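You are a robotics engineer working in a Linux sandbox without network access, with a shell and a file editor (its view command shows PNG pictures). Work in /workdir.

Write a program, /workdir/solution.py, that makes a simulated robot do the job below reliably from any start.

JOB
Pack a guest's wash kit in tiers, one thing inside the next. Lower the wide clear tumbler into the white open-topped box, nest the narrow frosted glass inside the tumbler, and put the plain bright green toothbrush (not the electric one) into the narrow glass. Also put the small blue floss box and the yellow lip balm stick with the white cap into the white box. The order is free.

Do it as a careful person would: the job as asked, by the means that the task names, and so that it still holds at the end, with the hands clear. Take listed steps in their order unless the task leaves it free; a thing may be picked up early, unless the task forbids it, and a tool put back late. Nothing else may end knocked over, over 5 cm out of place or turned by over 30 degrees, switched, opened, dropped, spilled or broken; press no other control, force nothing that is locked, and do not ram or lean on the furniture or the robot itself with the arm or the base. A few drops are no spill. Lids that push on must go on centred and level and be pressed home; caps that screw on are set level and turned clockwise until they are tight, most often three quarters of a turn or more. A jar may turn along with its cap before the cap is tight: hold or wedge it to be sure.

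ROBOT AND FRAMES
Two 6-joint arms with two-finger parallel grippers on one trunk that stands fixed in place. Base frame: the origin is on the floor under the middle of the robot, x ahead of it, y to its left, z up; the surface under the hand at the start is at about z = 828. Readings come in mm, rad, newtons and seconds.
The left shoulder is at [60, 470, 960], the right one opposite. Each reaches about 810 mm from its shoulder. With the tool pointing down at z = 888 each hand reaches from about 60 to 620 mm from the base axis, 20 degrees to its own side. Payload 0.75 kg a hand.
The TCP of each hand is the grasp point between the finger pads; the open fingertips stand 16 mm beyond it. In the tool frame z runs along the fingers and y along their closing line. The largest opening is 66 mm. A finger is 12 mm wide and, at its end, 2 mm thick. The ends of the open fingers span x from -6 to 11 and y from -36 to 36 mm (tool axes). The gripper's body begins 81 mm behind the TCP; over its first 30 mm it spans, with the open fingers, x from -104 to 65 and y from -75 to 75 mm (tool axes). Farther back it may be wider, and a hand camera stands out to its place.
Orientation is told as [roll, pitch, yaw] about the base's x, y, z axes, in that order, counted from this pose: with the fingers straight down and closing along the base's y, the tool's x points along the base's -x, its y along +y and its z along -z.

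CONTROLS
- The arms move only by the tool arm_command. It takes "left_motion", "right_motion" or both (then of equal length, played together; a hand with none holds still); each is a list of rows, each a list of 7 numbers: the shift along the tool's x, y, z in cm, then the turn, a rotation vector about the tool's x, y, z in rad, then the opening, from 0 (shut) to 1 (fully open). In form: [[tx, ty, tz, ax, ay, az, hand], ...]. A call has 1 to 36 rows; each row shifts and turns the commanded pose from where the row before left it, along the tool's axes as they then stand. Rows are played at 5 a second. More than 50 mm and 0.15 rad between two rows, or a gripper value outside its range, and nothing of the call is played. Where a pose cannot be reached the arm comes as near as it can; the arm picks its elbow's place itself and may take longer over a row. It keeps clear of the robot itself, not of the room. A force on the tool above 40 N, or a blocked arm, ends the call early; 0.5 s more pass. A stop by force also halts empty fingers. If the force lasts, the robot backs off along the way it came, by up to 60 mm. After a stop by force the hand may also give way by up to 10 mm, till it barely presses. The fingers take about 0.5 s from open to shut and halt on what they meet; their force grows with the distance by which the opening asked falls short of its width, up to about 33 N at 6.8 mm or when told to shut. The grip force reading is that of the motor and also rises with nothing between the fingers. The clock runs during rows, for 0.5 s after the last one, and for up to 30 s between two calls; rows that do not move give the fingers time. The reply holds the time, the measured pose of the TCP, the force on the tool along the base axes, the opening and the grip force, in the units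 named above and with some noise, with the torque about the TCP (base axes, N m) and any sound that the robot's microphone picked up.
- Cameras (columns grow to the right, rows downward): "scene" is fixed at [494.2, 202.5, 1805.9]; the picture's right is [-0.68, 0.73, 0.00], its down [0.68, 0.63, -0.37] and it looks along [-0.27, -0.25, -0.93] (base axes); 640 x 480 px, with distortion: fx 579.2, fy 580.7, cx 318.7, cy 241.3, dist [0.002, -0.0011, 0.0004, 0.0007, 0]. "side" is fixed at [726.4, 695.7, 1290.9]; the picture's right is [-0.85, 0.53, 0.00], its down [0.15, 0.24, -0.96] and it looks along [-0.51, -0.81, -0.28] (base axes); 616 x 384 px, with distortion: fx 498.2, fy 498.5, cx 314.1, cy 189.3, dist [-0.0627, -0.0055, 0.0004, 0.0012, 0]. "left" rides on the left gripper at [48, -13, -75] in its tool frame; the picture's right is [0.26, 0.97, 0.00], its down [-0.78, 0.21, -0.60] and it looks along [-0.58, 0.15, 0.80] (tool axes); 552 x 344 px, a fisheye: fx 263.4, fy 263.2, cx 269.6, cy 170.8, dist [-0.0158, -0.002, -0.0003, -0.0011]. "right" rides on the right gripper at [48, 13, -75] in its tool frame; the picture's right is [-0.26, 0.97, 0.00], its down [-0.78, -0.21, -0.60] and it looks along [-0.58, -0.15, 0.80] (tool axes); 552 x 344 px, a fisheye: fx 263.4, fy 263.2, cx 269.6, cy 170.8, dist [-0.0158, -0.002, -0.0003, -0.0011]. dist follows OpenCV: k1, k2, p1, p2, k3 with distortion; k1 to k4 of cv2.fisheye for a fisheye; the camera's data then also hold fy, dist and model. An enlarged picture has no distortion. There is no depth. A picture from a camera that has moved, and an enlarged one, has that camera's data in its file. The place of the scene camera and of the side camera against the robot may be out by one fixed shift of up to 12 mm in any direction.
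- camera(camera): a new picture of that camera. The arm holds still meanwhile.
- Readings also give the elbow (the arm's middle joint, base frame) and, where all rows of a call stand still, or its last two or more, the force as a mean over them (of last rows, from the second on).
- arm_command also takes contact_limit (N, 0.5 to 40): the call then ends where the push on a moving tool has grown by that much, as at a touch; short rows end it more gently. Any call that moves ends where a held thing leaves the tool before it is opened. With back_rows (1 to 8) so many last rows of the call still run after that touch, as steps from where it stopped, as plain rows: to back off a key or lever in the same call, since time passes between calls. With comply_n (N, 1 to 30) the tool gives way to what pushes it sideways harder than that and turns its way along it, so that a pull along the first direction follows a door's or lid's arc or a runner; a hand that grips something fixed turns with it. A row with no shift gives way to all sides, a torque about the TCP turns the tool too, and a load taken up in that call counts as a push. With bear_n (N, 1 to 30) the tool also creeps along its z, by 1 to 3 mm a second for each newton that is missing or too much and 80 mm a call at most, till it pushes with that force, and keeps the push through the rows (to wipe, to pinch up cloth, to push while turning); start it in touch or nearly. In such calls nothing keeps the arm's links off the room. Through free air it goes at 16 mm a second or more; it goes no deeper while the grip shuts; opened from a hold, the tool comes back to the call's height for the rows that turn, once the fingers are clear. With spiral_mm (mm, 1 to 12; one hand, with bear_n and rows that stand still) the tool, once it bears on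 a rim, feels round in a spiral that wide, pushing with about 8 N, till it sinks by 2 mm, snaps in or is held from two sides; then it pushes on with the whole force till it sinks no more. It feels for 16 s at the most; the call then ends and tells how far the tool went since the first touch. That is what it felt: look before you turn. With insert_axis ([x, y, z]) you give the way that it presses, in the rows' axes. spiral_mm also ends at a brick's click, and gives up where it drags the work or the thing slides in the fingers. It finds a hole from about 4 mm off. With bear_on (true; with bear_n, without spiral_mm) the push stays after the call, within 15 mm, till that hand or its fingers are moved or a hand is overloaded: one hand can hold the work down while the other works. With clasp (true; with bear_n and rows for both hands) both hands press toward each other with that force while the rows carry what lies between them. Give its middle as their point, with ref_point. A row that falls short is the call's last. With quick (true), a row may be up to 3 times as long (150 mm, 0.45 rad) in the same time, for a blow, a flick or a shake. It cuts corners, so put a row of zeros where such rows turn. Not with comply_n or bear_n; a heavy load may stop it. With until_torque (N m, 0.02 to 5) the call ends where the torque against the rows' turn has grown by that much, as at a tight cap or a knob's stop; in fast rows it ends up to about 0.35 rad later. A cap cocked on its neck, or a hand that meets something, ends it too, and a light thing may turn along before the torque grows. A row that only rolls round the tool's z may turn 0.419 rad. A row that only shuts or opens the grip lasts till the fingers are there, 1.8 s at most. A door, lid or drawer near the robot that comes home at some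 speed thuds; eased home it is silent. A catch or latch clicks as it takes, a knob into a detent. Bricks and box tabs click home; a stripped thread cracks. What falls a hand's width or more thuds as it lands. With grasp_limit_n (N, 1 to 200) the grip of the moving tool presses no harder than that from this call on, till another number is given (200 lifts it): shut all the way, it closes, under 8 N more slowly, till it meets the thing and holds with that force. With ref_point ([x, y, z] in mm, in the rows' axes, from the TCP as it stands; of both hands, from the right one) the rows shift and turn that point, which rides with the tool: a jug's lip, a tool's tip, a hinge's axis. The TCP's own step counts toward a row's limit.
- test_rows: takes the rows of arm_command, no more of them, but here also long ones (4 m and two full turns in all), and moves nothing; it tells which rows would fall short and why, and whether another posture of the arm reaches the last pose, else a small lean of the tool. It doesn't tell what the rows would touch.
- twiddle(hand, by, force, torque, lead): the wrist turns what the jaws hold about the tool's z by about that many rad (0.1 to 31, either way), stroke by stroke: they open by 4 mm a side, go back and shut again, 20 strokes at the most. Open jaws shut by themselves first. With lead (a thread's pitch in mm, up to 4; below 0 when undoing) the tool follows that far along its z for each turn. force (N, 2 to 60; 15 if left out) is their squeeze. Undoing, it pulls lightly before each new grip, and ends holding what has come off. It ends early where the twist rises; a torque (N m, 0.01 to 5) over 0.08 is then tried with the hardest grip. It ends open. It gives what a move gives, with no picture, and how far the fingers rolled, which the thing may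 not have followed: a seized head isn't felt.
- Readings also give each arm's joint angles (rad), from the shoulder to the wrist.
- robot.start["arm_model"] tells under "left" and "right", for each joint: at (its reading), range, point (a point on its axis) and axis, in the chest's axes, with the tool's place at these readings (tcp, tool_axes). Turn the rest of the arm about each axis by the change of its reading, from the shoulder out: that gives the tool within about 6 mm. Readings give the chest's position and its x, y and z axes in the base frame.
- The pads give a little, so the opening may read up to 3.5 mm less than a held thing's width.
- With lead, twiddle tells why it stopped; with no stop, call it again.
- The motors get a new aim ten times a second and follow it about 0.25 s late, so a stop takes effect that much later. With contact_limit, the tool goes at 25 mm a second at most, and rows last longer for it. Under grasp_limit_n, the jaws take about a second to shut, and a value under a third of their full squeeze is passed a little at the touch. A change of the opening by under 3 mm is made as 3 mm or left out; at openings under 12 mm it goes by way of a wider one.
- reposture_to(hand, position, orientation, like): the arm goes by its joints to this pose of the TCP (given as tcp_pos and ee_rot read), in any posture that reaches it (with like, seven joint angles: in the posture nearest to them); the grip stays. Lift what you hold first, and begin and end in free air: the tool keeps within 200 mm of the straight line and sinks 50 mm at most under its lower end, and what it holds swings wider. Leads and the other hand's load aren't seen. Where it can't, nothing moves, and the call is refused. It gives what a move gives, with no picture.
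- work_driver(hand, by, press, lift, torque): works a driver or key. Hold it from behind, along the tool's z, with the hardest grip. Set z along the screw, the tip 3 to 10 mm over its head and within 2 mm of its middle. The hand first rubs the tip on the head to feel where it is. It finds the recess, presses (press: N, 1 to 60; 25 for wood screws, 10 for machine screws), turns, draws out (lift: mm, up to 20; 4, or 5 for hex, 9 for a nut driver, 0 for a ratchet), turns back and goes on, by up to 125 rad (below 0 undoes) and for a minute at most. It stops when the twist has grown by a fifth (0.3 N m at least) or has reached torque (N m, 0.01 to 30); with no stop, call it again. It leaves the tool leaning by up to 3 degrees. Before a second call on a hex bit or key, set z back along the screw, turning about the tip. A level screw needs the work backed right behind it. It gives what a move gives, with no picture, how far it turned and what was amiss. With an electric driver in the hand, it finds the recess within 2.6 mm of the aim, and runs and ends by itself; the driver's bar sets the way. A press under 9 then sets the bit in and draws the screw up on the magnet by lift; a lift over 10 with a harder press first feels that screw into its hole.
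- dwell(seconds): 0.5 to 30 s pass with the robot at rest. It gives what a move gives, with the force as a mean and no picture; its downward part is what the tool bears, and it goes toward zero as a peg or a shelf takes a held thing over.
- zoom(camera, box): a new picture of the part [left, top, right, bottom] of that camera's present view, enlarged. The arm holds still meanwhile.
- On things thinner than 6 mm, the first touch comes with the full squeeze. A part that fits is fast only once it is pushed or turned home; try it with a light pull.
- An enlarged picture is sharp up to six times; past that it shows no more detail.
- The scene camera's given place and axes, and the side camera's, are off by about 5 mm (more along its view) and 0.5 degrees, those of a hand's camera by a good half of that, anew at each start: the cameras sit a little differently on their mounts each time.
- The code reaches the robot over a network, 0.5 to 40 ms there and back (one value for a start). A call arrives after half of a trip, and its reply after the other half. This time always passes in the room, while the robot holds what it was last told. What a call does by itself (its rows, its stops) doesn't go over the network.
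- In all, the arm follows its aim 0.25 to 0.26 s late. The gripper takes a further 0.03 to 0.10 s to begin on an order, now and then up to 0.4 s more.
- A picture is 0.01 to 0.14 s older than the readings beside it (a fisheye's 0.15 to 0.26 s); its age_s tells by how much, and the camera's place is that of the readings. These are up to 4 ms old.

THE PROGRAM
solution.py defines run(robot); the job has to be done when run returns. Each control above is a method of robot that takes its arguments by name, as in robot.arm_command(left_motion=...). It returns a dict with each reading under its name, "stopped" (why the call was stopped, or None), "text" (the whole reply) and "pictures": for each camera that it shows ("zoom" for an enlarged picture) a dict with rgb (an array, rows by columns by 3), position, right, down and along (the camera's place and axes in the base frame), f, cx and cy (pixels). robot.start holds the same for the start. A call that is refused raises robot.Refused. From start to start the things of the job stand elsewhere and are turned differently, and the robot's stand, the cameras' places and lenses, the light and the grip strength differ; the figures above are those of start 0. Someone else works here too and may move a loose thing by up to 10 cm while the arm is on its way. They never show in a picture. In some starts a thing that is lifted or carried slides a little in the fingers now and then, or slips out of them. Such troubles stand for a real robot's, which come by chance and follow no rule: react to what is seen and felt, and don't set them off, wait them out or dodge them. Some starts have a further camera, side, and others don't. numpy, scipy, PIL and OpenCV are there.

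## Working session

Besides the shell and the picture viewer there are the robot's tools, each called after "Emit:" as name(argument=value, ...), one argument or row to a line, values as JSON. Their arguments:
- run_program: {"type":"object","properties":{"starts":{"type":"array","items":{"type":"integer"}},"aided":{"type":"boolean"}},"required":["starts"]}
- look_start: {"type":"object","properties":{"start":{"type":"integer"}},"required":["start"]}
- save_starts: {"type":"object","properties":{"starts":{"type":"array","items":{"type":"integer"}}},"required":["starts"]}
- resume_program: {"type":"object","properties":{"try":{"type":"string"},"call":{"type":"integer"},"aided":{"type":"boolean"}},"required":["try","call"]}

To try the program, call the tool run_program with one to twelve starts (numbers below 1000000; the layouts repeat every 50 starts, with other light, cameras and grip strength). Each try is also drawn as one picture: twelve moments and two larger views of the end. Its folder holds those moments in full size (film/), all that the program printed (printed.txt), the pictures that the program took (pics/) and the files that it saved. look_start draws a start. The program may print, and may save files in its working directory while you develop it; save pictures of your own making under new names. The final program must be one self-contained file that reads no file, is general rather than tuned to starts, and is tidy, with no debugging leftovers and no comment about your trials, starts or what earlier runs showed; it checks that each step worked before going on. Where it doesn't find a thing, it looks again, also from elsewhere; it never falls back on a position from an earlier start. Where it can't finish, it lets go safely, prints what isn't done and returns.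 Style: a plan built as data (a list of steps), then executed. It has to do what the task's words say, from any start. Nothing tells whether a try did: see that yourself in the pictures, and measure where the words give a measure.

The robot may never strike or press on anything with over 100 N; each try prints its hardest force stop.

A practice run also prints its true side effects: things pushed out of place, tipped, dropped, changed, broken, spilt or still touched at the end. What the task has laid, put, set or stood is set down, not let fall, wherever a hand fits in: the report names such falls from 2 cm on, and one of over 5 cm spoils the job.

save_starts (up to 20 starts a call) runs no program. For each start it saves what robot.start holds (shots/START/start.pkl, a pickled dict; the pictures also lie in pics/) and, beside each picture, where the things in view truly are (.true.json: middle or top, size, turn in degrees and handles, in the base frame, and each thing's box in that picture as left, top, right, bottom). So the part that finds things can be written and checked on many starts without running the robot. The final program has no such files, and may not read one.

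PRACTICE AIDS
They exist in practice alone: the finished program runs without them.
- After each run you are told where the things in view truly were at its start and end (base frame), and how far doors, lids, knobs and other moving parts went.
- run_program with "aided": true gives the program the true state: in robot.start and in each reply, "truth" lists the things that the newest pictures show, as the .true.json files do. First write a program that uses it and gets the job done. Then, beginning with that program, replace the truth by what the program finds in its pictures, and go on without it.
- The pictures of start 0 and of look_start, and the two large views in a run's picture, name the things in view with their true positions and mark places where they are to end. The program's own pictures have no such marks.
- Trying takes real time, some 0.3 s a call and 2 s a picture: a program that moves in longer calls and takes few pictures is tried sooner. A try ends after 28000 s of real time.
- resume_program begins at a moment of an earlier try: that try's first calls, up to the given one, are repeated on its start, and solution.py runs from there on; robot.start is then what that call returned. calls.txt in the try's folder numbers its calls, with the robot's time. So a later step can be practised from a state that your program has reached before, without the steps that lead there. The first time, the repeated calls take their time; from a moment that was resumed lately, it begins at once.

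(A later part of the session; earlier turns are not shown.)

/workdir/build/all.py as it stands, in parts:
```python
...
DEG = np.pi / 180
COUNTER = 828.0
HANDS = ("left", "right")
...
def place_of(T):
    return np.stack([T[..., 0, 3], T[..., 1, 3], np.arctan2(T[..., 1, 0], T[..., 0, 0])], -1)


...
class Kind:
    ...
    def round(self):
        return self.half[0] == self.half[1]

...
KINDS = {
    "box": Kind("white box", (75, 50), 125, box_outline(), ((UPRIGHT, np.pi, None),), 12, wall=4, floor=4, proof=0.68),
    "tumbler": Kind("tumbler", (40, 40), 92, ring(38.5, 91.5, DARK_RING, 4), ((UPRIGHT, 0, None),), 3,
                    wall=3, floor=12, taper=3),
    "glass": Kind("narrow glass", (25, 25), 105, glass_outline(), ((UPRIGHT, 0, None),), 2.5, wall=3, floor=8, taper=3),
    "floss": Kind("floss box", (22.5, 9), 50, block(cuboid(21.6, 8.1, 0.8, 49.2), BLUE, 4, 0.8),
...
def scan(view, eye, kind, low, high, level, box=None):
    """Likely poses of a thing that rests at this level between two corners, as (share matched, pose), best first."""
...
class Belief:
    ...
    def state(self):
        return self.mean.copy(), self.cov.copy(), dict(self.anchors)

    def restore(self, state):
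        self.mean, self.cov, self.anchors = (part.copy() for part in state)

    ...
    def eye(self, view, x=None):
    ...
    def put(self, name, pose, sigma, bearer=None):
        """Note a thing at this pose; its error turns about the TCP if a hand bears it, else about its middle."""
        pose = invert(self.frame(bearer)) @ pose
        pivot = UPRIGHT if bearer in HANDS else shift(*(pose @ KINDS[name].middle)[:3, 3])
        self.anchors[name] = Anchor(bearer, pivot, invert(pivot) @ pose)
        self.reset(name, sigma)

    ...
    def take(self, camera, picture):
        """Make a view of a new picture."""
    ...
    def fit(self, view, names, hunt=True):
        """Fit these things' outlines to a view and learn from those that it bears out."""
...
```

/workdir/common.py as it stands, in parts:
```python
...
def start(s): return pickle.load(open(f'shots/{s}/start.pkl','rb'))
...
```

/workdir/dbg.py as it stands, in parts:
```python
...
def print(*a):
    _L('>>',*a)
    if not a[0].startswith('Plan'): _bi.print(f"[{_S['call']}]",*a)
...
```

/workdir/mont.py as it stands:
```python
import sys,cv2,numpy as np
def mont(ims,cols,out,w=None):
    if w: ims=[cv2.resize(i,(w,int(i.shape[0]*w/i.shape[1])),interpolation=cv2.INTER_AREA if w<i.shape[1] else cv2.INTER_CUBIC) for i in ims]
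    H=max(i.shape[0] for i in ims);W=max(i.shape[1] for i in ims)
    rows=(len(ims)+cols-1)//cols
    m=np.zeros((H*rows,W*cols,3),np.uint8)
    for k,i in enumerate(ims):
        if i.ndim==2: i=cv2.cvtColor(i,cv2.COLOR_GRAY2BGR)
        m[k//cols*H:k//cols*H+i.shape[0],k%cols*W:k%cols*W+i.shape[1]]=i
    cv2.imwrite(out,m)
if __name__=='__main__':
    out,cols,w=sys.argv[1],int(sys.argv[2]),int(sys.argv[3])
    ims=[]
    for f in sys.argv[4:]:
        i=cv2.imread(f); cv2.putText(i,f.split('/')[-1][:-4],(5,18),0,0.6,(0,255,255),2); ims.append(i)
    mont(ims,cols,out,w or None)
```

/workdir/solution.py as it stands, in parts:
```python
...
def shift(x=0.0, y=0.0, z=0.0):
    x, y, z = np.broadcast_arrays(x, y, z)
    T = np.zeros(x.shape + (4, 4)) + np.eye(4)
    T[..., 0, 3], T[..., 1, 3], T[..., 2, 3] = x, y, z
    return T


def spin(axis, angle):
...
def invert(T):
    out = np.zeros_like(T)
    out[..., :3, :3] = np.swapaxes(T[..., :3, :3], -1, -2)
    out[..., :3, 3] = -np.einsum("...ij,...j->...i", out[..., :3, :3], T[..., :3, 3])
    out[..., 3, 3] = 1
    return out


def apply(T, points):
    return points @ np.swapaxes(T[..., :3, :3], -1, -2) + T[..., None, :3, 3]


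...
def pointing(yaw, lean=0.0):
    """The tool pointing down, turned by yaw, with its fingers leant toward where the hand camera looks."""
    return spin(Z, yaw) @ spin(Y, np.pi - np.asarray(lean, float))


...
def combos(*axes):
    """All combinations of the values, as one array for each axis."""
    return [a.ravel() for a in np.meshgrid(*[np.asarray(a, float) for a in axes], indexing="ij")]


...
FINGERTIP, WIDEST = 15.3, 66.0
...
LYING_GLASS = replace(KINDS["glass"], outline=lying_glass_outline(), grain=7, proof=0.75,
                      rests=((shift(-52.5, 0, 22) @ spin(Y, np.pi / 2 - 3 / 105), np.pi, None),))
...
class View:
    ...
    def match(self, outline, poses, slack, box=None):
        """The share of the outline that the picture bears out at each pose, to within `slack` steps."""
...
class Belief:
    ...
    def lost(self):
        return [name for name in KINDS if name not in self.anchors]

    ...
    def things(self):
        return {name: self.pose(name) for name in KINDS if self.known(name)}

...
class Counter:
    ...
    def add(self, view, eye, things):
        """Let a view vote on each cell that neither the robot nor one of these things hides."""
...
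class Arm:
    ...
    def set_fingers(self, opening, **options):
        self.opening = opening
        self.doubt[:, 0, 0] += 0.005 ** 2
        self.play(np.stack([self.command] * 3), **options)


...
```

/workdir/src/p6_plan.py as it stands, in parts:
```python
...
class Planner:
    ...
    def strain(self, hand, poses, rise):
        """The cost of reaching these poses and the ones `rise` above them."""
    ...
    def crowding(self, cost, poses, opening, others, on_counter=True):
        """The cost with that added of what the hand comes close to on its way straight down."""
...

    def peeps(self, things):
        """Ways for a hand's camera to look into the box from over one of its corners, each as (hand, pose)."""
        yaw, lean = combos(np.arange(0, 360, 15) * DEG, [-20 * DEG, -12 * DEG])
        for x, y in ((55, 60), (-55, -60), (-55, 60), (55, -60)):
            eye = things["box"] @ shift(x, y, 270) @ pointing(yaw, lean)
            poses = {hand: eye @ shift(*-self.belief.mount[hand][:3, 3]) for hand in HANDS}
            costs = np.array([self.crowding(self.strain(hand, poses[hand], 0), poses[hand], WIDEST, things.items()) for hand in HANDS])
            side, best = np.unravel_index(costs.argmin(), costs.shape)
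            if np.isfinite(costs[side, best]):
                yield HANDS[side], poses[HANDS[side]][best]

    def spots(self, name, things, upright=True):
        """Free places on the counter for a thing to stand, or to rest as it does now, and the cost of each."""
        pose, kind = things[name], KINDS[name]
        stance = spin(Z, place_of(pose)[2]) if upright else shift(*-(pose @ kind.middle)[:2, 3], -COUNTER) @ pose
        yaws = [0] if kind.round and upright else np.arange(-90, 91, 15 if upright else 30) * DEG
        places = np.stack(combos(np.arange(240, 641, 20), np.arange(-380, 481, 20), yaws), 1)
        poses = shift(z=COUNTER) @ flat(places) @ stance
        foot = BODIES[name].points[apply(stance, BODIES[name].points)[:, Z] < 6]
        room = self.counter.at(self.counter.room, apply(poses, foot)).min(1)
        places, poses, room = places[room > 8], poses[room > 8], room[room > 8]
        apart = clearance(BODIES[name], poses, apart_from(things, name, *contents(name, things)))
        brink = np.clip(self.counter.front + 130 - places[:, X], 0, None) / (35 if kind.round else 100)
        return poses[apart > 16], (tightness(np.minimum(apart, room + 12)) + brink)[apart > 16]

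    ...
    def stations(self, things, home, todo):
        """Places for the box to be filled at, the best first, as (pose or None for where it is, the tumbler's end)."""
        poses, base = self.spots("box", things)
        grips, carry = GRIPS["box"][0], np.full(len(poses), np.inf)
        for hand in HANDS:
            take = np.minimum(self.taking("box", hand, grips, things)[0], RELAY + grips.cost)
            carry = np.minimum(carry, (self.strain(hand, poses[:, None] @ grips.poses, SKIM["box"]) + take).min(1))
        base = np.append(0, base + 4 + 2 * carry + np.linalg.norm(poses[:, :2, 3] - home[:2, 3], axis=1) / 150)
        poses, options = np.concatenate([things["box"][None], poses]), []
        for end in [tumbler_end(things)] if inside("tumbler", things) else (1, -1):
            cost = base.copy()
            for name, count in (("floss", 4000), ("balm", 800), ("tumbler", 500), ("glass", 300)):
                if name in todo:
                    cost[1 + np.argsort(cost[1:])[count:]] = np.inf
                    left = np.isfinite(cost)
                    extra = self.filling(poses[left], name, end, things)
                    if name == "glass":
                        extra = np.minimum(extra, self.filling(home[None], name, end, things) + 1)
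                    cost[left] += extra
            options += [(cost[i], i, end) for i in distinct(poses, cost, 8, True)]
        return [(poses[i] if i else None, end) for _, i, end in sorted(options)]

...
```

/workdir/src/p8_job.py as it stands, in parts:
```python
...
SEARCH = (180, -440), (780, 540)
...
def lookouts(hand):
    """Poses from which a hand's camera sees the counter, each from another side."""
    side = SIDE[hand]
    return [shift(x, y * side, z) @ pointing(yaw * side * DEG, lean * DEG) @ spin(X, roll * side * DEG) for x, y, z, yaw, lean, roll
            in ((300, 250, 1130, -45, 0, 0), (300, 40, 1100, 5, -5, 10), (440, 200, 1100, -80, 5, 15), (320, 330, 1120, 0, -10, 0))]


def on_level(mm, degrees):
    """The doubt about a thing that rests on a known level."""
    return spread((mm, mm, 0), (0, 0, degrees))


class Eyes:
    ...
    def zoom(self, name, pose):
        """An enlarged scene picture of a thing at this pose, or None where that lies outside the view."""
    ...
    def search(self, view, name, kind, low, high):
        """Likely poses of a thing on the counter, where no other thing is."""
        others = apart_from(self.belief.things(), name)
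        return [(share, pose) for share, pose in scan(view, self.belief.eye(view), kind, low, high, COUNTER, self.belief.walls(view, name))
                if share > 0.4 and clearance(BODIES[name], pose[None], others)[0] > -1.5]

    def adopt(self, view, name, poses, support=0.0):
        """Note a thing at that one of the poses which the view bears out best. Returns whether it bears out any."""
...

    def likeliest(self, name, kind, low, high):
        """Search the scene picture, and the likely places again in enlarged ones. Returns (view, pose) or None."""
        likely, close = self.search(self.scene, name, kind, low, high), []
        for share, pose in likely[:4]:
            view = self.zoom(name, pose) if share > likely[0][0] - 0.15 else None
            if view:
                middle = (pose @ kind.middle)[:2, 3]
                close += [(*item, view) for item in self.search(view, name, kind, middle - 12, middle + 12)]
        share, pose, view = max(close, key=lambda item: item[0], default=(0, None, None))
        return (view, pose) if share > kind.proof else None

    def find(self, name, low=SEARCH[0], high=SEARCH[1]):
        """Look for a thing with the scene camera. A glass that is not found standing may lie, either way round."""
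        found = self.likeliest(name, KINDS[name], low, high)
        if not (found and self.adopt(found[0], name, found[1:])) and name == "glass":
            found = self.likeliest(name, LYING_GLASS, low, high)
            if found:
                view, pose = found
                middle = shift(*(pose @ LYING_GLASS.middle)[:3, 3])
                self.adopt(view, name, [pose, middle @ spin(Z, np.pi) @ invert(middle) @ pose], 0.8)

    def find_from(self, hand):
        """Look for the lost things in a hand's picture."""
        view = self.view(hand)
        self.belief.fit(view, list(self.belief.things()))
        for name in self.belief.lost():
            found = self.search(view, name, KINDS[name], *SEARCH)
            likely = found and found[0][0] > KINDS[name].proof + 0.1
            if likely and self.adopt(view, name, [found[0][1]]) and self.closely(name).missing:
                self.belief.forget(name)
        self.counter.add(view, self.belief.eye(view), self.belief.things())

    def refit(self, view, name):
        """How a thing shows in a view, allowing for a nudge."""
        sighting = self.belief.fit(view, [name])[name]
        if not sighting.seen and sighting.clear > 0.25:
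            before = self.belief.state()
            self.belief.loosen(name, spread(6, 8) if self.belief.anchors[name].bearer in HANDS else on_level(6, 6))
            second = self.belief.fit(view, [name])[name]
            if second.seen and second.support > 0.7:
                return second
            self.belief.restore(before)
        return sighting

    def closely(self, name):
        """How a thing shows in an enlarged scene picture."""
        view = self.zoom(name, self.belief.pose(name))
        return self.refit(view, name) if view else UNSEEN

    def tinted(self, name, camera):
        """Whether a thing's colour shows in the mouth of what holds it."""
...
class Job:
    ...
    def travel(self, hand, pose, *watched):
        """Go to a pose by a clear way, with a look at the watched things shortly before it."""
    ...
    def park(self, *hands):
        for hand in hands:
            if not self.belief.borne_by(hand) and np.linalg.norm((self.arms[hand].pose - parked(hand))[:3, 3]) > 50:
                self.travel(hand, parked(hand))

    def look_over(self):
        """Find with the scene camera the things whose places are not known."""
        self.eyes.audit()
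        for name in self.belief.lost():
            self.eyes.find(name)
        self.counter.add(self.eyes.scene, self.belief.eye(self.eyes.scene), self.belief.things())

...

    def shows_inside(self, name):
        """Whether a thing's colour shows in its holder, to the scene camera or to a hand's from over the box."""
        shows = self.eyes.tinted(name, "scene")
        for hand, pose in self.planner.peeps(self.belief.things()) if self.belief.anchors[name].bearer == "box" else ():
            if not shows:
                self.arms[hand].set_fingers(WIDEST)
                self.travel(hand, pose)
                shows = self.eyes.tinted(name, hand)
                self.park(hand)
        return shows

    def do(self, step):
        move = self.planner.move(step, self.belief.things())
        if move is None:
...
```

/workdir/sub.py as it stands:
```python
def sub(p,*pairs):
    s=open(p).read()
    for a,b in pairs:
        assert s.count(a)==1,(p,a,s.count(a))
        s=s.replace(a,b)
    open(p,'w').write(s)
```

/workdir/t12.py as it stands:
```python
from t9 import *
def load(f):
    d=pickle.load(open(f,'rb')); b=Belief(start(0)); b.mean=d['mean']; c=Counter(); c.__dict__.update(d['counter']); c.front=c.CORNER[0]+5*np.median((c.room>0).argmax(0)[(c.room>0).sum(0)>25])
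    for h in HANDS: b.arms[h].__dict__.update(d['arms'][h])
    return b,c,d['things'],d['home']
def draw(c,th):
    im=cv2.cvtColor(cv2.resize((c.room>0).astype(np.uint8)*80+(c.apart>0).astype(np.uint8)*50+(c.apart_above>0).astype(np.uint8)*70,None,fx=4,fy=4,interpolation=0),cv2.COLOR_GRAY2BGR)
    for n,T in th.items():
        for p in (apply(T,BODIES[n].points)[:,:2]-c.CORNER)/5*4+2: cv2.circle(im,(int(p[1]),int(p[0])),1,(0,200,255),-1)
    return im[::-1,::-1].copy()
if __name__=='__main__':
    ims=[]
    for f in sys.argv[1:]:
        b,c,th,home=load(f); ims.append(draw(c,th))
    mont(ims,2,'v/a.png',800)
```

```bash
cd /workdir && awk -F'[][ ]' '$2>=30 && $2<=150' runs/025_start79/log.txt | cut -c1-220; grep tinted runs/025_start8[25]/log.txt
```

```text
[30 92s]   fingers 29 -> 28.9
[33 104s]   fit l tum:0.9/0.98 gla:1.0/0.74 bal:1.0/0.92 bru:0.4/0.58 jump 2.5 
[35 106s]   fit l tum:0.8/0.96 gla:0.8/0.67 bal:1.0/0.98 bru:0.5/0.50? jump 0.7 
[37 108s]   settle [ 0.5  0.4 -0.4] 0.1
[38 108s]   fit l tum:0.8/0.96 gla:0.6/0.84 bal:1.0/0.94 bru:0.4/0.27? jump 1.0 
[40 111s]   lower [ 0.  -0.4  1.1] F [2.2, -4.3, 5.6]
[42 114s]   settle [1.  0.3 0.2] 0.1
[43 115s]   fingers 0 -> 4.4
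[45 116s]   fit l tum:0.6/0.92 bal:1.0/0.83 bru:0.6/0.66 jump 2.3  held [401.   36.6 886.1] tilt 0.7 true [403.0, 41.0, 885.0] 3
[45 116s] PLACE set the tumbler aside
[48 119s]   fit s flo:0.6/0.47? jump 0.0 
[48 119s]   fit s flo:0.6/0.44? jump 0.0 
[49 119s]   fit l tum:0.6/0.87 flo:1.0/0.85 bal:1.0/0.92 bru:0.6/0.67 jump 1.1  held [342.6  19.9 895.2] tilt 0.2 true [344.0, 24.0, 895.0] 3
[51 122s]   settle [-0.2  0.   0.3] 0.4
[52 122s]   fit l tum:0.6/0.89 flo:1.0/0.85 bal:1.0/0.90 bru:0.6/0.67 jump 0.7  held [341.4  19.1 891.4] tilt 0.6 true [343.0, 24.0, 891.0] 3
[56 127s]   settle [ 0.8  0.5 -0.6] 0.1
[57 128s]   lower [ 0.4  0.8 -0.5] F [2.4, -3.0, 3.6]
[60 132s]   lower [ 0.9 -1.2  9.3] F [3.7, -5.1, 8.7]
[60 132s] LETGO tumbler [341.   18.7 829.4]
[61 133s]   fingers 29 -> 29.2
[63 135s]   fit l tum:0.8/0.94 gla:0.3/0.73? flo:1.0/0.80 bal:1.0/0.92 bru:0.5/0.76 jump 4.9 
[63 135s] PICK box left lean 50 cost 6.8 from [587.3 -22.8 828. ] to [440. 220. 828.]
[65 135s]   fit s tum:0.6/0.84 jump 0.5 
[66 137s]   fingers 25 -> 25.2
[68 143s]   fit l box:0.5/0.77 gla:0.5/0.29! bal:1.0/0.94 jump 2.5 
[69 143s]   fit s box:0.8/0.99 jump 0.1 
[70 143s]   fit s gla:1.0/0.95 jump 0.1 
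[72 146s]   fit l box:0.4/0.75 gla:1.0/0.43! bal:0.5/0.38? jump 0.2 
[73 146s]   fit s box:0.5/0.98 jump 0.2 
[74 146s]   fit s gla:1.0/0.93 jump 0.0 
[75 147s]   settle [0.5 0.2 1. ] 0.2
[76 147s]   fit l box:0.4/0.77 gla:1.0/0.30! bal:0.6/0.53? jump 0.2 
[77 147s]   fit s box:0.5/0.98 jump 0.1 
[78 147s]   fit s gla:1.0/0.93 jump 0.0 
[80 150s]   lower [-0.8 -0.7  2.6] F [1.0, -0.8, 4.3]
[81 151s]   settle [-0.5  0.7 -0.1] 0.3
[82 153s]   fingers 0 -> 3.3
[84 154s]   fit l box:0.3/0.65 gla:1.0/0.19! bal:0.8/0.73 jump 1.5  held [586.5 -20.1 898.4] tilt 0.9 true [589.0, -17.0, 898.0] 1
[85 154s]   fit s box:0.6/1.00 jump 1.6  held [587.4 -21.4 898.2] tilt 1.2 true [589.0, -17.0, 899.0] 1
[86 154s]   fit s gla:1.0/0.93 jump 0.0 
[86 154s] PLACE bring the white box within reach
[88 161s]   fit l box:0.3/0.54? flo:0.7/0.94 bru:0.4/0.58 jump 1.4  held [461.5 160.5 907.2] tilt 1.4 true [463.0, 165.0, 907.0] 1
[89 161s]   fit s box:0.9/0.81 jump 1.0  held [461.8 161.1 907.7] tilt 1.1 true [463.0, 165.0, 907.0] 1
[92 165s]   lower [-0.4  0.   2.1] F [3.0, -0.1, 3.7]
[95 169s]   lower [-0.3 -0.1  9.7] F [-0.9, 2.2, 8.9]
[95 169s] LETGO box [442.4 219.1 830.7]
[96 170s]   fingers 25 -> 25.5
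[98 172s]   fit l box:0.4/0.92 gla:1.0/0.41? flo:0.3/1.00 bal:0.2/0.00? jump 1.2 
[99 172s]   fit s box:0.6/1.00 jump 0.8 
[99 172s] PICK tumbler left lean 10 cost 3.5 from [342.8  21.1 828. ] to [424.7 200.7 832. ]
[101 174s]   fingers 29 -> 29.6
[104 183s]   fit l box:0.8/0.83 tum:0.7/0.83 gla:0.3/0.42? flo:0.3/0.82 bal:1.0/0.94 bru:0.5/0.93 jump 1.2 
[106 185s]   fit l box:0.7/0.85 tum:0.6/1.00 gla:0.5/0.00? flo:0.7/0.97 bal:1.0/0.87 bru:0.5/0.75 jump 0.9 
[108 188s]   settle [ 0.3  0.7 -0.9] 0.1
[109 188s]   fit l box:0.7/0.84 tum:0.6/0.92 gla:1.0/0.00? flo:0.7/0.95 bal:1.0/0.89 bru:0.5/0.81 jump 0.8 
[111 190s]   lower [-0.3 -0.9  1.5] F [1.0, -3.5, 5.4]
[112 192s]   settle [ 0.5 -0.2  0.2] 0.1
[113 193s]   fingers 0 -> 3.7
[115 194s]   fit l box:0.5/0.95 tum:0.6/0.79 gla:1.0/0.19! flo:0.9/0.98 bal:0.9/0.93 bru:0.5/0.85 jump 3.3  held [344.9  22.2 884.5] tilt 2.1 true [346.0, 27.0, 884.0] 3
[116 194s]   fit s gla:1.0/0.95 jump 0.0 
[116 194s] PLACE put the tumbler into the white box
[119 197s]   fit s box:0.5/1.00 jump 0.2 
[120 197s]   fit s flo:1.0/0.00? jump 0.0 
[120 197s]   fit s flo:1.0/0.00? jump 0.0 
[120 197s]   low until [385.9  92.  922.7] of [ 452.   226.7 1059.2]
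[121 201s] STOP stopped in row 13 (left hand): the held thing left the tool; the commanded pose is now the measured one [387.3, 103.3, 1079.0] w 0.0
[121 201s] TEXT heard: thud
[121 201s] >> Trouble: the left arm stopped in row 13 (left hand): the held thing left the tool; the commanded pose is now the measured one
[122 202s]   fingers 15 -> 15.2
[125 207s]   fit s box:0.6/0.05! jump 0.0 
[125 207s]   fit s box:0.7/0.10! jump 0.0 
[127 207s]   fit s tum:1.0/1.00 jump 0.2 
[129 213s]   fit l tum:0.6/0.68 flo:1.0/0.93 bru:0.5/0.67 jump 1.2 
[131 220s]   fit l gla:0.7/0.59 flo:1.0/0.76 bal:1.0/0.85 bru:0.8/0.94 jump 0.9 
[133 227s]   fit l tum:0.9/0.91 gla:0.3/0.50? flo:1.0/0.85 bru:0.4/0.41? jump 1.2 
[135 234s]   fit l tum:0.7/0.93 flo:1.0/0.93 bal:0.3/0.56? bru:0.9/0.83 jump 1.1 
[138 242s]   fit r gla:1.0/0.74 bal:1.0/0.91 bru:0.9/0.81 jump 0.5 
[140 248s]   fit r tum:0.5/0.93 gla:1.0/0.68 flo:1.0/0.93 bru:1.0/0.98 jump 0.8 
[142 256s]   fit r tum:1.0/0.67 gla:1.0/1.00 flo:1.0/0.69 bal:1.0/0.66 bru:1.0/0.77 jump 1.6 
[144 263s]   fit r tum:0.4/0.62 gla:0.3/0.92? flo:0.5/0.62 bal:1.0/0.89 bru:0.9/0.85 jump 1.7 
[145 267s] >> Trouble: not found: white box
[149 272s]   fit l tum:0.6/0.64 flo:1.0/0.94 bru:0.5/0.57 jump 0.9 
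runs/025_start82/log.txt:[290 435s] >> tinted balm left False
runs/025_start82/log.txt:[295 444s] >> tinted balm scene False
runs/025_start82/log.txt:[299 456s] >> tinted balm left True
runs/025_start82/log.txt:[454 672s] >> tinted brush scene True
runs/025_start85/log.txt:[184 268s] >> tinted floss right True
runs/025_start85/log.txt:[220 314s] >> tinted balm right False
runs/025_start85/log.txt:[224 320s] >> tinted balm scene False
runs/025_start85/log.txt:[228 330s] >> tinted balm right True
```

View /workdir/runs/025_start79/film.png

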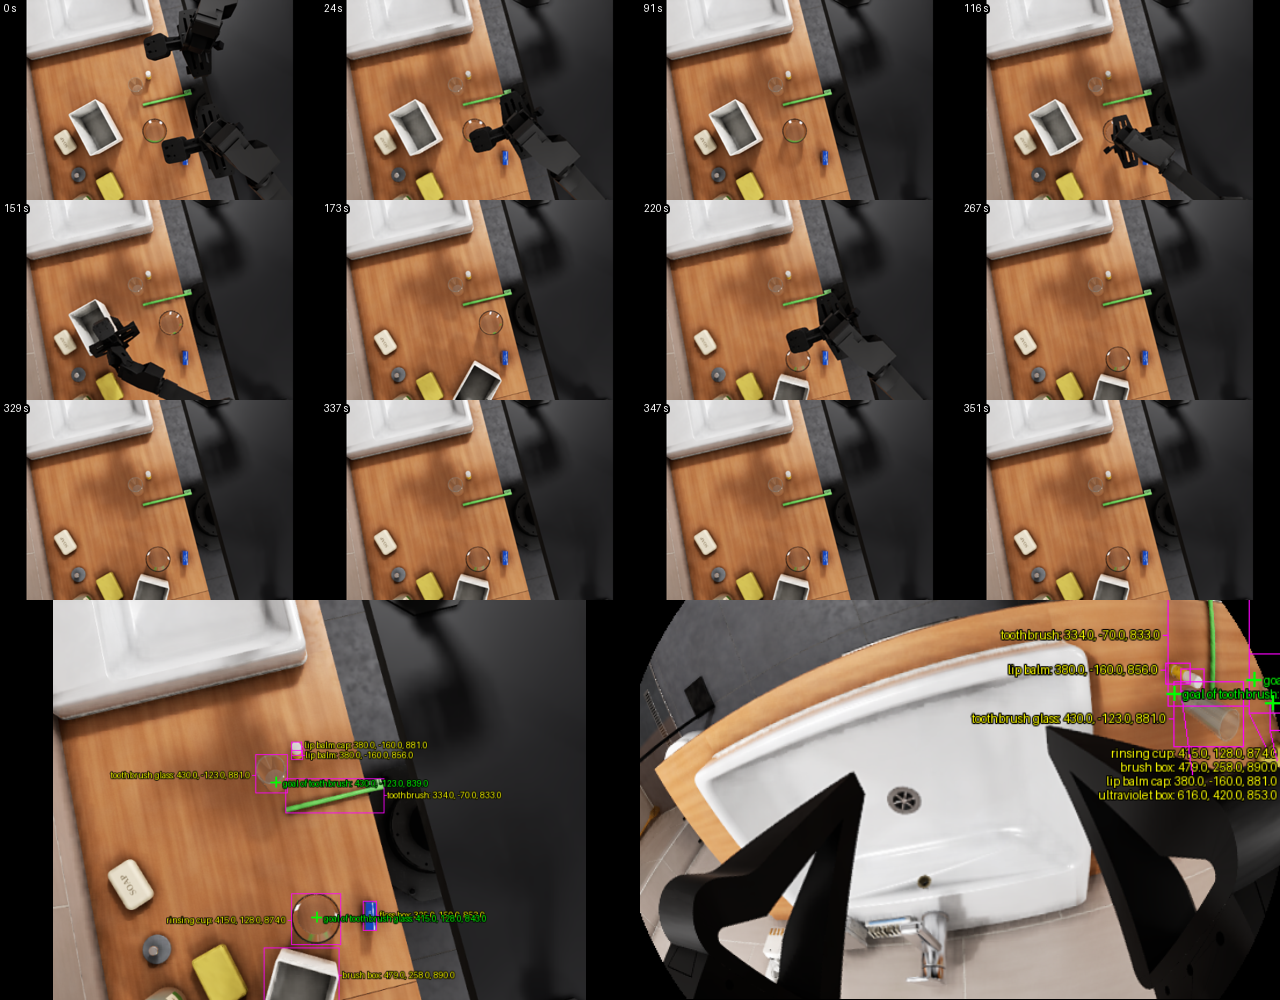

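```bash
cd /workdir && R=runs/025_start79; python3 mont.py v/g3.png 3 640 $R/f129.jpg $R/f131.jpg $R/f133.jpg $R/f135.jpg $R/f140.jpg $R/f142.jpg; ls $R/*.pkl; ls $R/pics/1[3-7]*.png | tr '\n' ' '; cat t20.py; cat common.py | head -60
```

```text
runs/025_start79/plan028.pkl
runs/025_start79/pics/135_left.png runs/025_start79/pics/136_zoom.png runs/025_start79/pics/138_scene.png runs/025_start79/pics/139_zoom.png runs/025_start79/pics/140_zoom.png runs/025_start79/pics/145_scene.png runs/025_start79/pics/146_zoom.png runs/025_start79/pics/147_zoom.png runs/025_start79/pics/148_zoom.png runs/025_start79/pics/150_left.png runs/025_start79/pics/153_left.png runs/025_start79/pics/155_left.png runs/025_start79/pics/158_left.png runs/025_start79/pics/161_right.png runs/025_start79/pics/164_right.png runs/025_start79/pics/166_right.png runs/025_start79/pics/169_right.png runs/025_start79/pics/171_scene.png runs/025_start79/pics/172_zoom.png runs/025_start79/pics/174_left.png runs/025_start79/pics/176_left.png runs/025_start79/pics/179_left.png from t12 import *
for f in sys.argv[1:]:
    if f.isdigit(): f=sorted(glob.glob(f'runs/01[34]_start{f}/plan*.pkl'))[0] if not glob.glob(f'runs/014_start{f}') else sorted(glob.glob(f'runs/014_start{f}/plan*.pkl'))[0]
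    b,c,th,home=load(f); P=Planner(b,c,1); t0=time.time()
    plan=P.plan(th,home,[n for n in ("tumbler","floss","balm","glass","brush") if not inside(n,th)])
    print(f[5:-12],f"{time.time()-t0:.0f}s",plan and describe(P,plan,th),flush=True)
import json,glob,pickle,sys,os
import numpy as np
NAMES=['rinsing cup','brush box','toothbrush glass','toothbrush','floss box','lip balm','lip balm cap']
def truth(s):
    T={}
    for f in glob.glob(f'shots/{s}/pics/*.true.json'):
        for t in json.load(open(f))['things']: T[t['name']]=t
    return T
def start(s): return pickle.load(open(f'shots/{s}/start.pkl','rb'))
def starts(): return sorted(int(x) for x in os.listdir('shots'))
```

View /workdir/v/g3.png

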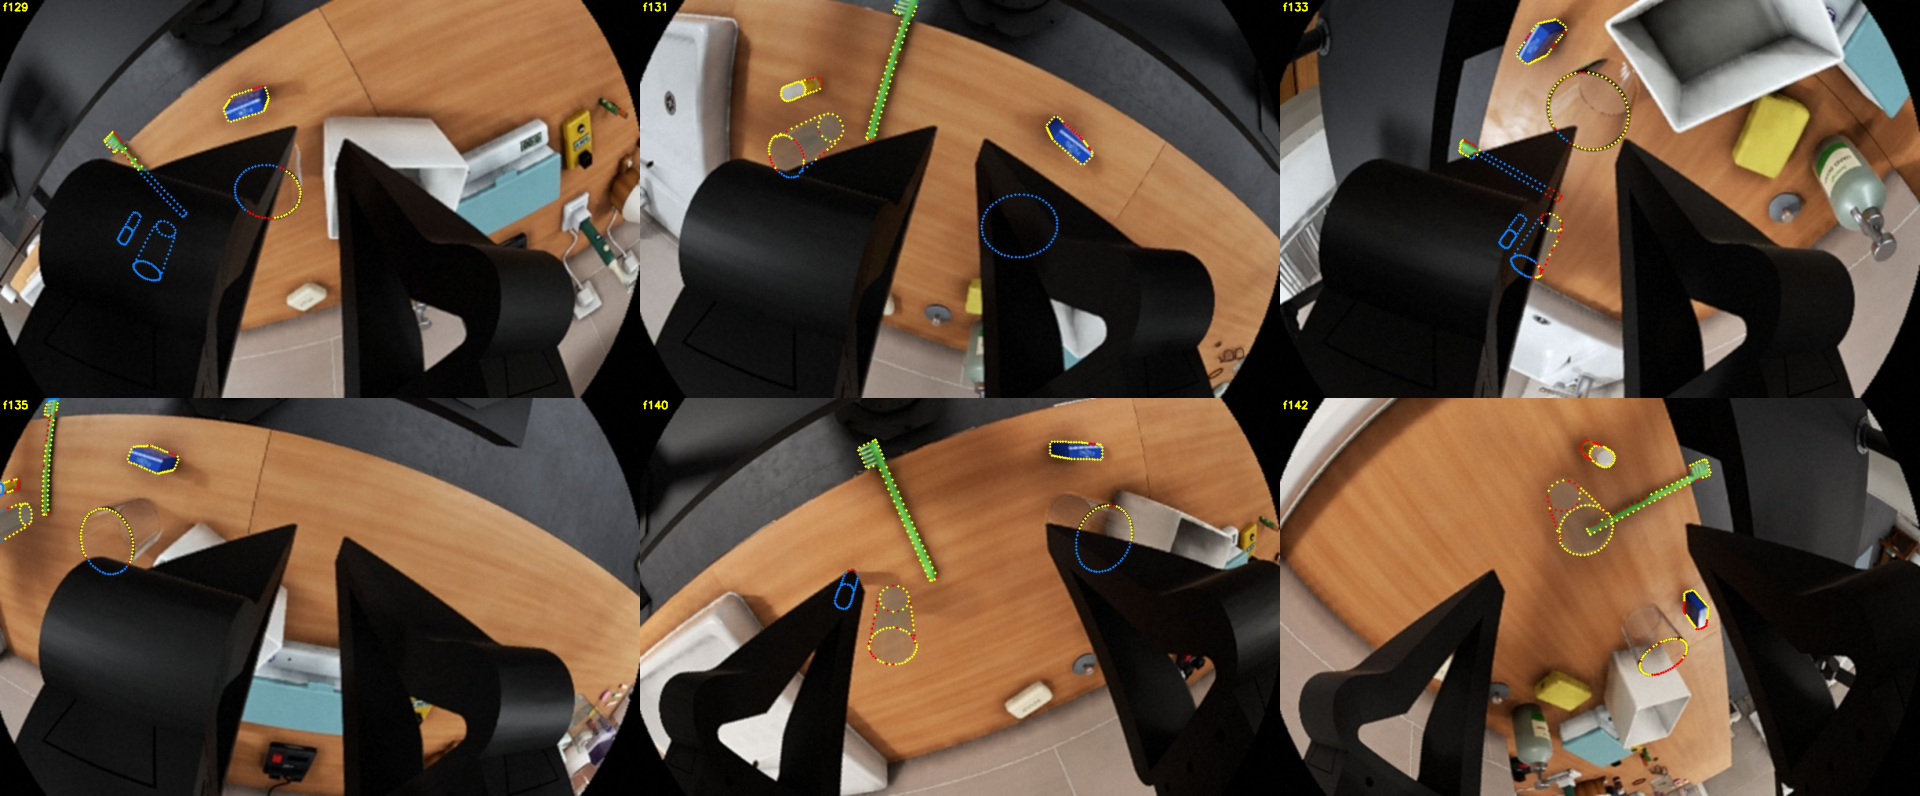

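```bash
cd /workdir && cat t12.py; cat t29.py; cat runs/025_start79/pics/155_left.json | head -c 700
```

```text
from t9 import *
def load(f):
    d=pickle.load(open(f,'rb')); b=Belief(start(0)); b.mean=d['mean']; c=Counter(); c.__dict__.update(d['counter']); c.front=c.CORNER[0]+5*np.median((c.room>0).argmax(0)[(c.room>0).sum(0)>25])
    for h in HANDS: b.arms[h].__dict__.update(d['arms'][h])
    return b,c,d['things'],d['home']
def draw(c,th):
    im=cv2.cvtColor(cv2.resize((c.room>0).astype(np.uint8)*80+(c.apart>0).astype(np.uint8)*50+(c.apart_above>0).astype(np.uint8)*70,None,fx=4,fy=4,interpolation=0),cv2.COLOR_GRAY2BGR)
    for n,T in th.items():
        for p in (apply(T,BODIES[n].points)[:,:2]-c.CORNER)/5*4+2: cv2.circle(im,(int(p[1]),int(p[0])),1,(0,200,255),-1)
    return im[::-1,::-1].copy()
if __name__=='__main__':
    ims=[]
    for f in sys.argv[1:]:
        b,c,th,home=load(f); ims.append(draw(c,th))
    mont(ims,2,'v/a.png',800)
from dev import *
from common import *
v=View('scene',start(0)['pictures']['scene'])
m=cv2.fillConvexPoly(np.zeros_like(v.wood),hull_of(np.array([[-100.,-100],[-50,-100],[-70,-30]])),1.0)
print((v.cue_at(GREEN,np.argwhere(m)[:,::-1])>0.5).sum())
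m=np.ones_like(v.wood); print([(v.cue_at(c,np.argwhere(m)[:,::-1])>0.5).sum() for c in (BLUE,GREEN,YELLOW)])
{"position": [437.9, 256.7, 1170.5], "right": [0.8791, 0.4119, -0.2401], "down": [0.4676, -0.6467, 0.6026], "along": [0.0929, -0.642, -0.7611], "f": 263.4, "cx": 269.6, "cy": 170.8, "fy": 263.2, "dist": [-0.0158, -0.002, -0.0003, -0.0011], "model": "fisheye", "age_s": 0.191}
```

```bash
cd /workdir && cat dev.py; cat > t30.py <<'EOF'
from t12 import *
def pic(f):
    d=json.load(open(f[:-4]+'.json')); d['rgb']=cv2.imread(f)[...,::-1].copy(); return d
R='runs/025_start79/'
b,c,th,home=load(R+'plan028.pkl')
S=start(0)
for h in HANDS: b.take(h,S['pictures'][h])
b.cov*=0.02
for f in sorted(glob.glob(R+'pics/1[4-6]*.png')):
    cam=f.split('_')[-1][:-4]
    if int(f.split('/')[-1][:3])<145: continue
    v=b.take('scene' if cam=='zoom' else cam,pic(f))
    if cam in HANDS: b.opening[cam]=15
    for share,pose in scan(v,b.eye(v),KINDS['box'],*SEARCH,COUNTER)[:3]:
        st=b.state(); b.put('box',pose,on_level(30,15)); s=b.fit(v,['box'],hunt=False)['box']; p=place_of(b.pose('box')); b.restore(st)
        print(f.split('/')[-1],f'{share:.2f}',p[:2].round(),round(p[2]/DEG%180),f'clear {s.clear:.2f} support {s.support:.2f} n {s.count}')
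EOF
python3 t30.py
```

```text
import glob,pickle,time,sys,os,json
_src=''.join(open(f).read() for f in sorted(glob.glob('/workdir/src/p*.py')))
exec(compile(_src,'/workdir/build/all.py','exec'))
os.makedirs('/workdir/build',exist_ok=True); open('/workdir/build/all.py','w').write(_src)
from mont import mont
np.set_printoptions(linewidth=200,suppress=True,precision=2)
TN={'box':'brush box','tumbler':'rinsing cup','glass':'toothbrush glass','floss':'floss box','balm':'lip balm','brush':'toothbrush'}
def true_pose(T,n):
    t=T[TN[n]]; c=t['centre']
    if n=='brush': return shift(c[0],c[1]+4.5,828)@spin(Z,np.pi)@KINDS[n].rests[0][0]
    return shift(c[0],c[1],828)@spin(Z,t['yaw']*DEG)
def sketch(b,v,names,k=2,fingers=False):
    im=cv2.resize(np.ascontiguousarray(v.lens['rgb'][...,::-1]),None,fx=k,fy=k,interpolation=cv2.INTER_CUBIC)
    for n,T in zip(names,b.relative(v,names,b.mean)):
        t=v.trace(finger_outline(b.opening[v.camera]) if n=='fingers' else KINDS[n].outline,T[None],b.walls(v,n)); o,f=v.edges(t,2)
        for p,c,ff,oo in zip(t.pixel,t.clear,f,o):
            if abs(p).max()<5000: cv2.circle(im,tuple(int(a) for a in np.round((p+.5)*k-.5)),1,(0,255,255) if ff and abs(oo)<1.2 else (0,0,255) if c else (255,128,0),-1)
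    return im
def fmt(S): return ' '.join(f"{n[:3]}:{s.clear:.1f}/{s.support:.2f}{'' if s.seen else '!' if s.missing else '?'}" for n,s in S.items())
145_scene.png 0.62 [478. 256.] 61 clear 0.59 support 1.00 n 53
145_scene.png 0.42 [ 395. -379.] 1 clear 0.74 support 0.48 n 32
145_scene.png 0.39 [436. 187.] 59 clear 0.80 support 0.39 n 28
146_zoom.png 0.62 [478. 257.] 61 clear 0.60 support 0.98 n 53
146_zoom.png 0.44 [444. 247.] 151 clear 0.66 support 0.59 n 35
146_zoom.png 0.38 [438. 189.] 58 clear 0.82 support 0.34 n 25
147_zoom.png 0.62 [478. 257.] 61 clear 0.60 support 0.98 n 53
147_zoom.png 0.44 [444. 247.] 151 clear 0.66 support 0.61 n 36
147_zoom.png 0.38 [438. 189.] 58 clear 0.82 support 0.34 n 25
148_zoom.png 0.36 [488. 223.] 151 clear 0.61 support 0.51 n 28
148_zoom.png 0.33 [408. 166.] 44 clear 0.84 support 0.20 n 15
148_zoom.png 0.28 [421. 229.] 115 clear 0.48 support 0.26 n 11
150_left.png 0.68 [478. 257.] 61 clear 0.77 support 0.90 n 62
150_left.png 0.43 [571.  57.] 129 clear 1.00 support 0.34 n 31
150_left.png 0.35 [552. 406.] 80 clear 0.92 support 0.37 n 31
153_left.png 0.38 [593. 100.] 28 clear 1.00 support 0.30 n 27
153_left.png 0.37 [674. 114.] 115 clear 0.92 support 0.30 n 25
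153_left.png 0.33 [495.  74.] 3 clear 0.67 support 0.38 n 23
155_left.png 0.62 [477. 257.] 61 clear 0.63 support 0.92 n 35
155_left.png 0.41 [ 684. -432.] 123 clear 1.00 support 0.27 n 24
155_left.png 0.39 [ 546. -371.] 10 clear 1.00 support 0.33 n 30
158_left.png 0.47 [536. 377.] 174 clear 0.72 support 0.54 n 35
158_left.png 0.45 [618. 375.] 170 clear 0.91 support 0.32 n 26
158_left.png 0.44 [681. 400.] 105 clear 0.91 support 0.41 n 34
161_right.png 0.67 [646. 382.] 66 clear 1.00 support 0.47 n 42
161_right.png 0.58 [642. 352.] 47 clear 1.00 support 0.48 n 43
161_right.png 0.53 [665. 421.] 66 clear 1.00 support 0.53 n 48
164_right.png 0.49 [ 505. -425.] 130 clear 0.43 support 0.51 n 20
164_right.png 0.49 [482. 264.] 61 clear 0.54 support 0.76 n 37
164_right.png 0.48 [ 478. -392.] 129 clear 0.60 support 0.54 n 29
166_right.png 0.69 [476. 252.] 62 clear 1.00 support 0.74 n 67
166_right.png 0.43 [654. 358.] 179 clear 1.00 support 0.33 n 30
166_right.png 0.42 [695. 332.] 32 clear 1.00 support 0.30 n 27
169_right.png 0.50 [ 362. -403.] 89 clear 0.91 support 0.44 n 36
169_right.png 0.32 [ 468. -405.] 93 clear 0.92 support 0.31 n 26
169_right.png 0.32 [ 421. -380.] 2 clear 1.00 support 0.31 n 28
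```

```bash
cd /workdir && python3 - <<'EOF'
from sub import sub
s=open('src/p6_plan.py').read()
a=s.index('    def peeps(');b=s.index('    def spots(')
s=s[:a]+'''    def vantages(self, places, things):
        """The easiest (hand, pose) for a hand's camera to look down from each of these places that one reaches."""
        yaw, lean = combos(np.arange(0, 360, 15) * DEG, [-20 * DEG, -12 * DEG])
        for place in places:
            poses = [shift(*place) @ pointing(yaw, lean) @ shift(*-self.belief.mount[hand][:3, 3]) for hand in HANDS]
            costs = np.array([self.crowding(self.strain(hand, T, 0), T, WIDEST, things.items()) for hand, T in zip(HANDS, poses)])
            side, best = np.unravel_index(costs.argmin(), costs.shape)
            if np.isfinite(costs[side, best]):
                yield HANDS[side], poses[side][best]

'''+s[b:]
open('src/p6_plan.py','w').write(s)

s=open('src/p8_job.py').read()
a=s.index('    def likeliest(');b=s.index('    def refit(')
s=s[:a]+'''    def likeliest(self, name, kind, low, high):
        """Search the scene picture, and the likely places again in enlarged ones. Returns (share matched, pose, view)."""
        likely, close = self.search(self.scene, name, kind, low, high), []
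        for share, pose in likely[:4]:
            view = self.zoom(name, pose) if share > likely[0][0] - 0.15 else None
            if view:
                middle = (pose @ kind.middle)[:2, 3]
                close += [(*item, view) for item in self.search(view, name, kind, middle - 12, middle + 12)]
        return max(close, key=lambda item: item[0], default=(0, None, None))

    def accept(self, name, share, pose, view, margin=0.0):
        """Adopt a match. A weak one, as of a thing that is partly out of sight, has to fit almost wherever it shows."""
        return share > 0.5 and self.adopt(view, name, [pose], 0.0 if share > KINDS[name].proof + margin else 0.85)

    def find(self, name, low=SEARCH[0], high=SEARCH[1]):
        """Look for a thing with the scene camera. A glass that is not found standing may lie, either way round."""
        if not self.accept(name, *self.likeliest(name, KINDS[name], low, high)) and name == "glass":
            share, pose, view = self.likeliest(name, LYING_GLASS, low, high)
            if share > LYING_GLASS.proof:
                middle = shift(*(pose @ LYING_GLASS.middle)[:3, 3])
                self.adopt(view, name, [pose, middle @ spin(Z, np.pi) @ invert(middle) @ pose], 0.8)

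    def find_from(self, hand):
        """Look for the lost things in a hand's picture. A find counts unless the scene camera sees that place empty."""
        view = self.view(hand)
        self.belief.fit(view, list(self.belief.things()))
        for name in self.belief.lost():
            before, found = self.belief.state(), self.search(view, name, KINDS[name], *SEARCH)
            if found and self.accept(name, *found[0], view, 0.1) and self.closely(name).missing:
                self.belief.restore(before)
        self.counter.add(view, self.belief.eye(view), self.belief.things())

'''+s[b:]
open('src/p8_job.py','w').write(s)
sub('src/p8_job.py',
("""            for hand in HANDS:
                for pose in lookouts(hand):
                    if not self.mapped or belief.lost():
                        self.travel(hand, pose)
                        self.eyes.find_from(hand)
                self.park(hand)
""","""            near = [(*belief.last[name][:2, 3] + offset, COUNTER + 370) for name in belief.lost() if name in belief.last
                    for offset in ((-60, 60), (-60, -60))]
            usual = [(hand, pose) for hand in HANDS for pose in lookouts(hand)]
            for hand, pose in [*self.planner.vantages(near, belief.things()), *usual]:
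                if not self.mapped or belief.lost():
                    self.look_from(hand, pose)
                    self.eyes.find_from(hand)
            self.park(*HANDS)
"""),
("""    def look_over(self):
""","""    def look_from(self, hand, pose):
        self.park(*set(HANDS) - {hand})
        if self.arms[hand].opening < WIDEST:
            self.arms[hand].set_fingers(WIDEST)
        self.travel(hand, pose)

    def look_over(self):
"""))
s=open('src/p8_job.py').read()
a=s.index('    def shows_inside(');b=s.index('    def do(')
s=s[:a]+'''    def shows_inside(self, name):
        """Whether a thing's colour shows in its holder, to the scene camera or to a hand's from over the box's corners."""
        shows = self.eyes.tinted(name, "scene")
        if self.belief.anchors[name].bearer == "box":
            corners = apply(self.belief.pose("box"), np.array([(55, 60, 270), (-55, -60, 270), (-55, 60, 270), (55, -60, 270)]))
            for hand, pose in self.planner.vantages(corners, self.belief.things()):
                if not shows:
                    self.look_from(hand, pose)
                    shows = self.eyes.tinted(name, hand)
            self.park(*HANDS)
        return shows

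'''+s[b:]
open('src/p8_job.py','w').write(s)
EOF
python3 build.py dbg.py; python3 -c "import ast;ast.parse(open('solution.py').read())"; grep -n "find(\|accept(\|adopt(" src/*.py; sed -n 118,124p runs/025_start79/calls.txt
```

```text
src/p8_job.py:58:    def adopt(self, view, name, poses, support=0.0):
src/p8_job.py:84:    def accept(self, name, share, pose, view, margin=0.0):
src/p8_job.py:86:        return share > 0.5 and self.adopt(view, name, [pose], 0.0 if share > KINDS[name].proof + margin else 0.85)
src/p8_job.py:88:    def find(self, name, low=SEARCH[0], high=SEARCH[1]):
src/p8_job.py:90:        if not self.accept(name, *self.likeliest(name, KINDS[name], low, high)) and name == "glass":
src/p8_job.py:94:                self.adopt(view, name, [pose, middle @ spin(Z, np.pi) @ invert(middle) @ pose], 0.8)
src/p8_job.py:102:            if found and self.accept(name, *found[0], view, 0.1) and self.closely(name).missing:
src/p8_job.py:227:            self.eyes.find(name)
src/p8_job.py:387:        self.eyes.find(name, place - 170, place + 170)
118 196.6 s camera
119 196.7 s zoom
120 196.8 s zoom
121 200.6 s arm_command
122 201.9 s arm_command
123 207.0 s arm_command
124 207.1 s camera
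```

Emit:
resume_program(
  try="025_start79",
  call=124,
  aided=true,
)

```text
start 79: the program ran to its end; ended at 861 s after 408 calls; force stops 0; side effects: brush box was pushed out of place; picture: runs/026_start79/film.png
truly, at the start (base frame, mm): rinsing cup middle [404.0, 38.0, 874.0], turned -168.0 degrees; brush box middle [589.0, -18.0, 890.0], turned -74.0 degrees; toothbrush glass middle [430.0, -123.0, 881.0], turned 177.0 degrees; toothbrush middle [334.0, -70.0, 833.0], turned -90.0 degrees; floss box middle [325.0, 150.0, 853.0], turned -105.0 degrees; lip balm middle [380.0, -160.0, 856.0], turned -90.0 degrees; lip balm cap middle [380.0, -160.0, 881.0], turned -90.0 degrees; cleaning sponge middle [600.0, 190.0, 843.0]
truly, at the end (base frame, mm): rinsing cup middle [493.0, 280.0, 878.0], turned -166.0 degrees; brush box middle [479.0, 258.0, 890.0], turned -119.0 degrees; toothbrush glass middle [496.0, 280.0, 897.0], turned -78.0 degrees; toothbrush middle [495.0, 286.0, 946.0], turned 115.0 degrees; floss box middle [479.0, 210.0, 857.0], turned 62.0 degrees; lip balm middle [457.0, 209.0, 860.0], turned -115.0 degrees; lip balm cap middle [457.0, 209.0, 885.0], turned -115.0 degrees; ultraviolet box start button middle [563.0, 340.0, 861.0], slid to -0.0 (shut 0.0, open 3.0); ultraviolet box lid middle [634.0, 420.0, 885.0], turned to -0.0 degrees (shut 0.0, open 100.0); ultraviolet box middle [616.0, 420.0, 853.0], turned -90.0 degrees
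truly, parts that move: ultraviolet box start button slides from 0 (shut) to 3 (open) mm: -0 at the start, -0 to -0 on the way, -0 at the end; ultraviolet box lid turns from 0 (shut) to 100 (open) degrees: -0 at the start, -0 to -0 on the way, -0 at the end; soap dispenser pump slides from 0 (shut) to 14 (open) mm: -0 at the start, -0 to -0 on the way, -0 at the end; middle vanity drawer slides from 0 (shut) to 350 (open) mm: 0 at the start, 0 to 0 on the way, 0 at the end; battery tester test button slides from 0 (shut) to 3 (open) mm: -0 at the start, -0 to -0 on the way, -0 at the end; battery charger power switch turns from 0 (shut) to 12 (open) degrees: -0 at the start, -0 to -0 on the way, -0 at the end; top vanity drawer slides from 0 (shut) to 350 (open) mm: 0 at the start, 0 to 0 on the way, 0 at the end
[347] Trouble: the toothbrush does not show where it should be
[374] Trouble: not found: toothbrush
[406] Not done: put the toothbrush into the narrow glass
```

```bash
cd /workdir && R=runs/026_start79; awk -F'[][ ]' '$2>=335 && $2<=350' $R/log.txt | cut -c1-200; ls $R/f3[3-5]*.jpg | tr '\n' ' '; python3 mont.py v/g4.png 2 800 $(ls $R/f3[34]*.jpg | tail -4)
```

```text
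[335 691s]   lower [3.1 0.6 7.1] F [6.2, -7.2, 14.4]
[335 691s] LETGO brush [501.2 280.5 851.5]
[336 693s]   fingers 66.0 -> 65.9
[338 696s]   fit l box:0.8/0.88 tum:1.0/0.67 gla:1.0/0.56 flo:0.9/0.49? bal:1.0/0.54? bru:0.9/0.86 jump 1.5 
[342 706s]   fit s box:0.6/0.93 jump 0.1 
[345 706s]   fit s flo:0.6/1.00 jump 1.7 
[346 706s]   fit s bal:0.8/0.53? jump 0.0 
[346 706s]   fit s bal:0.8/0.53? jump 0.0 
[347 706s] >> Trouble: the toothbrush does not show where it should be
runs/026_start79/f338.jpg runs/026_start79/f342.jpg runs/026_start79/f345.jpg runs/026_start79/f346.jpg runs/026_start79/f351.jpg runs/026_start79/f355.jpg runs/026_start79/f358.jpg 
```

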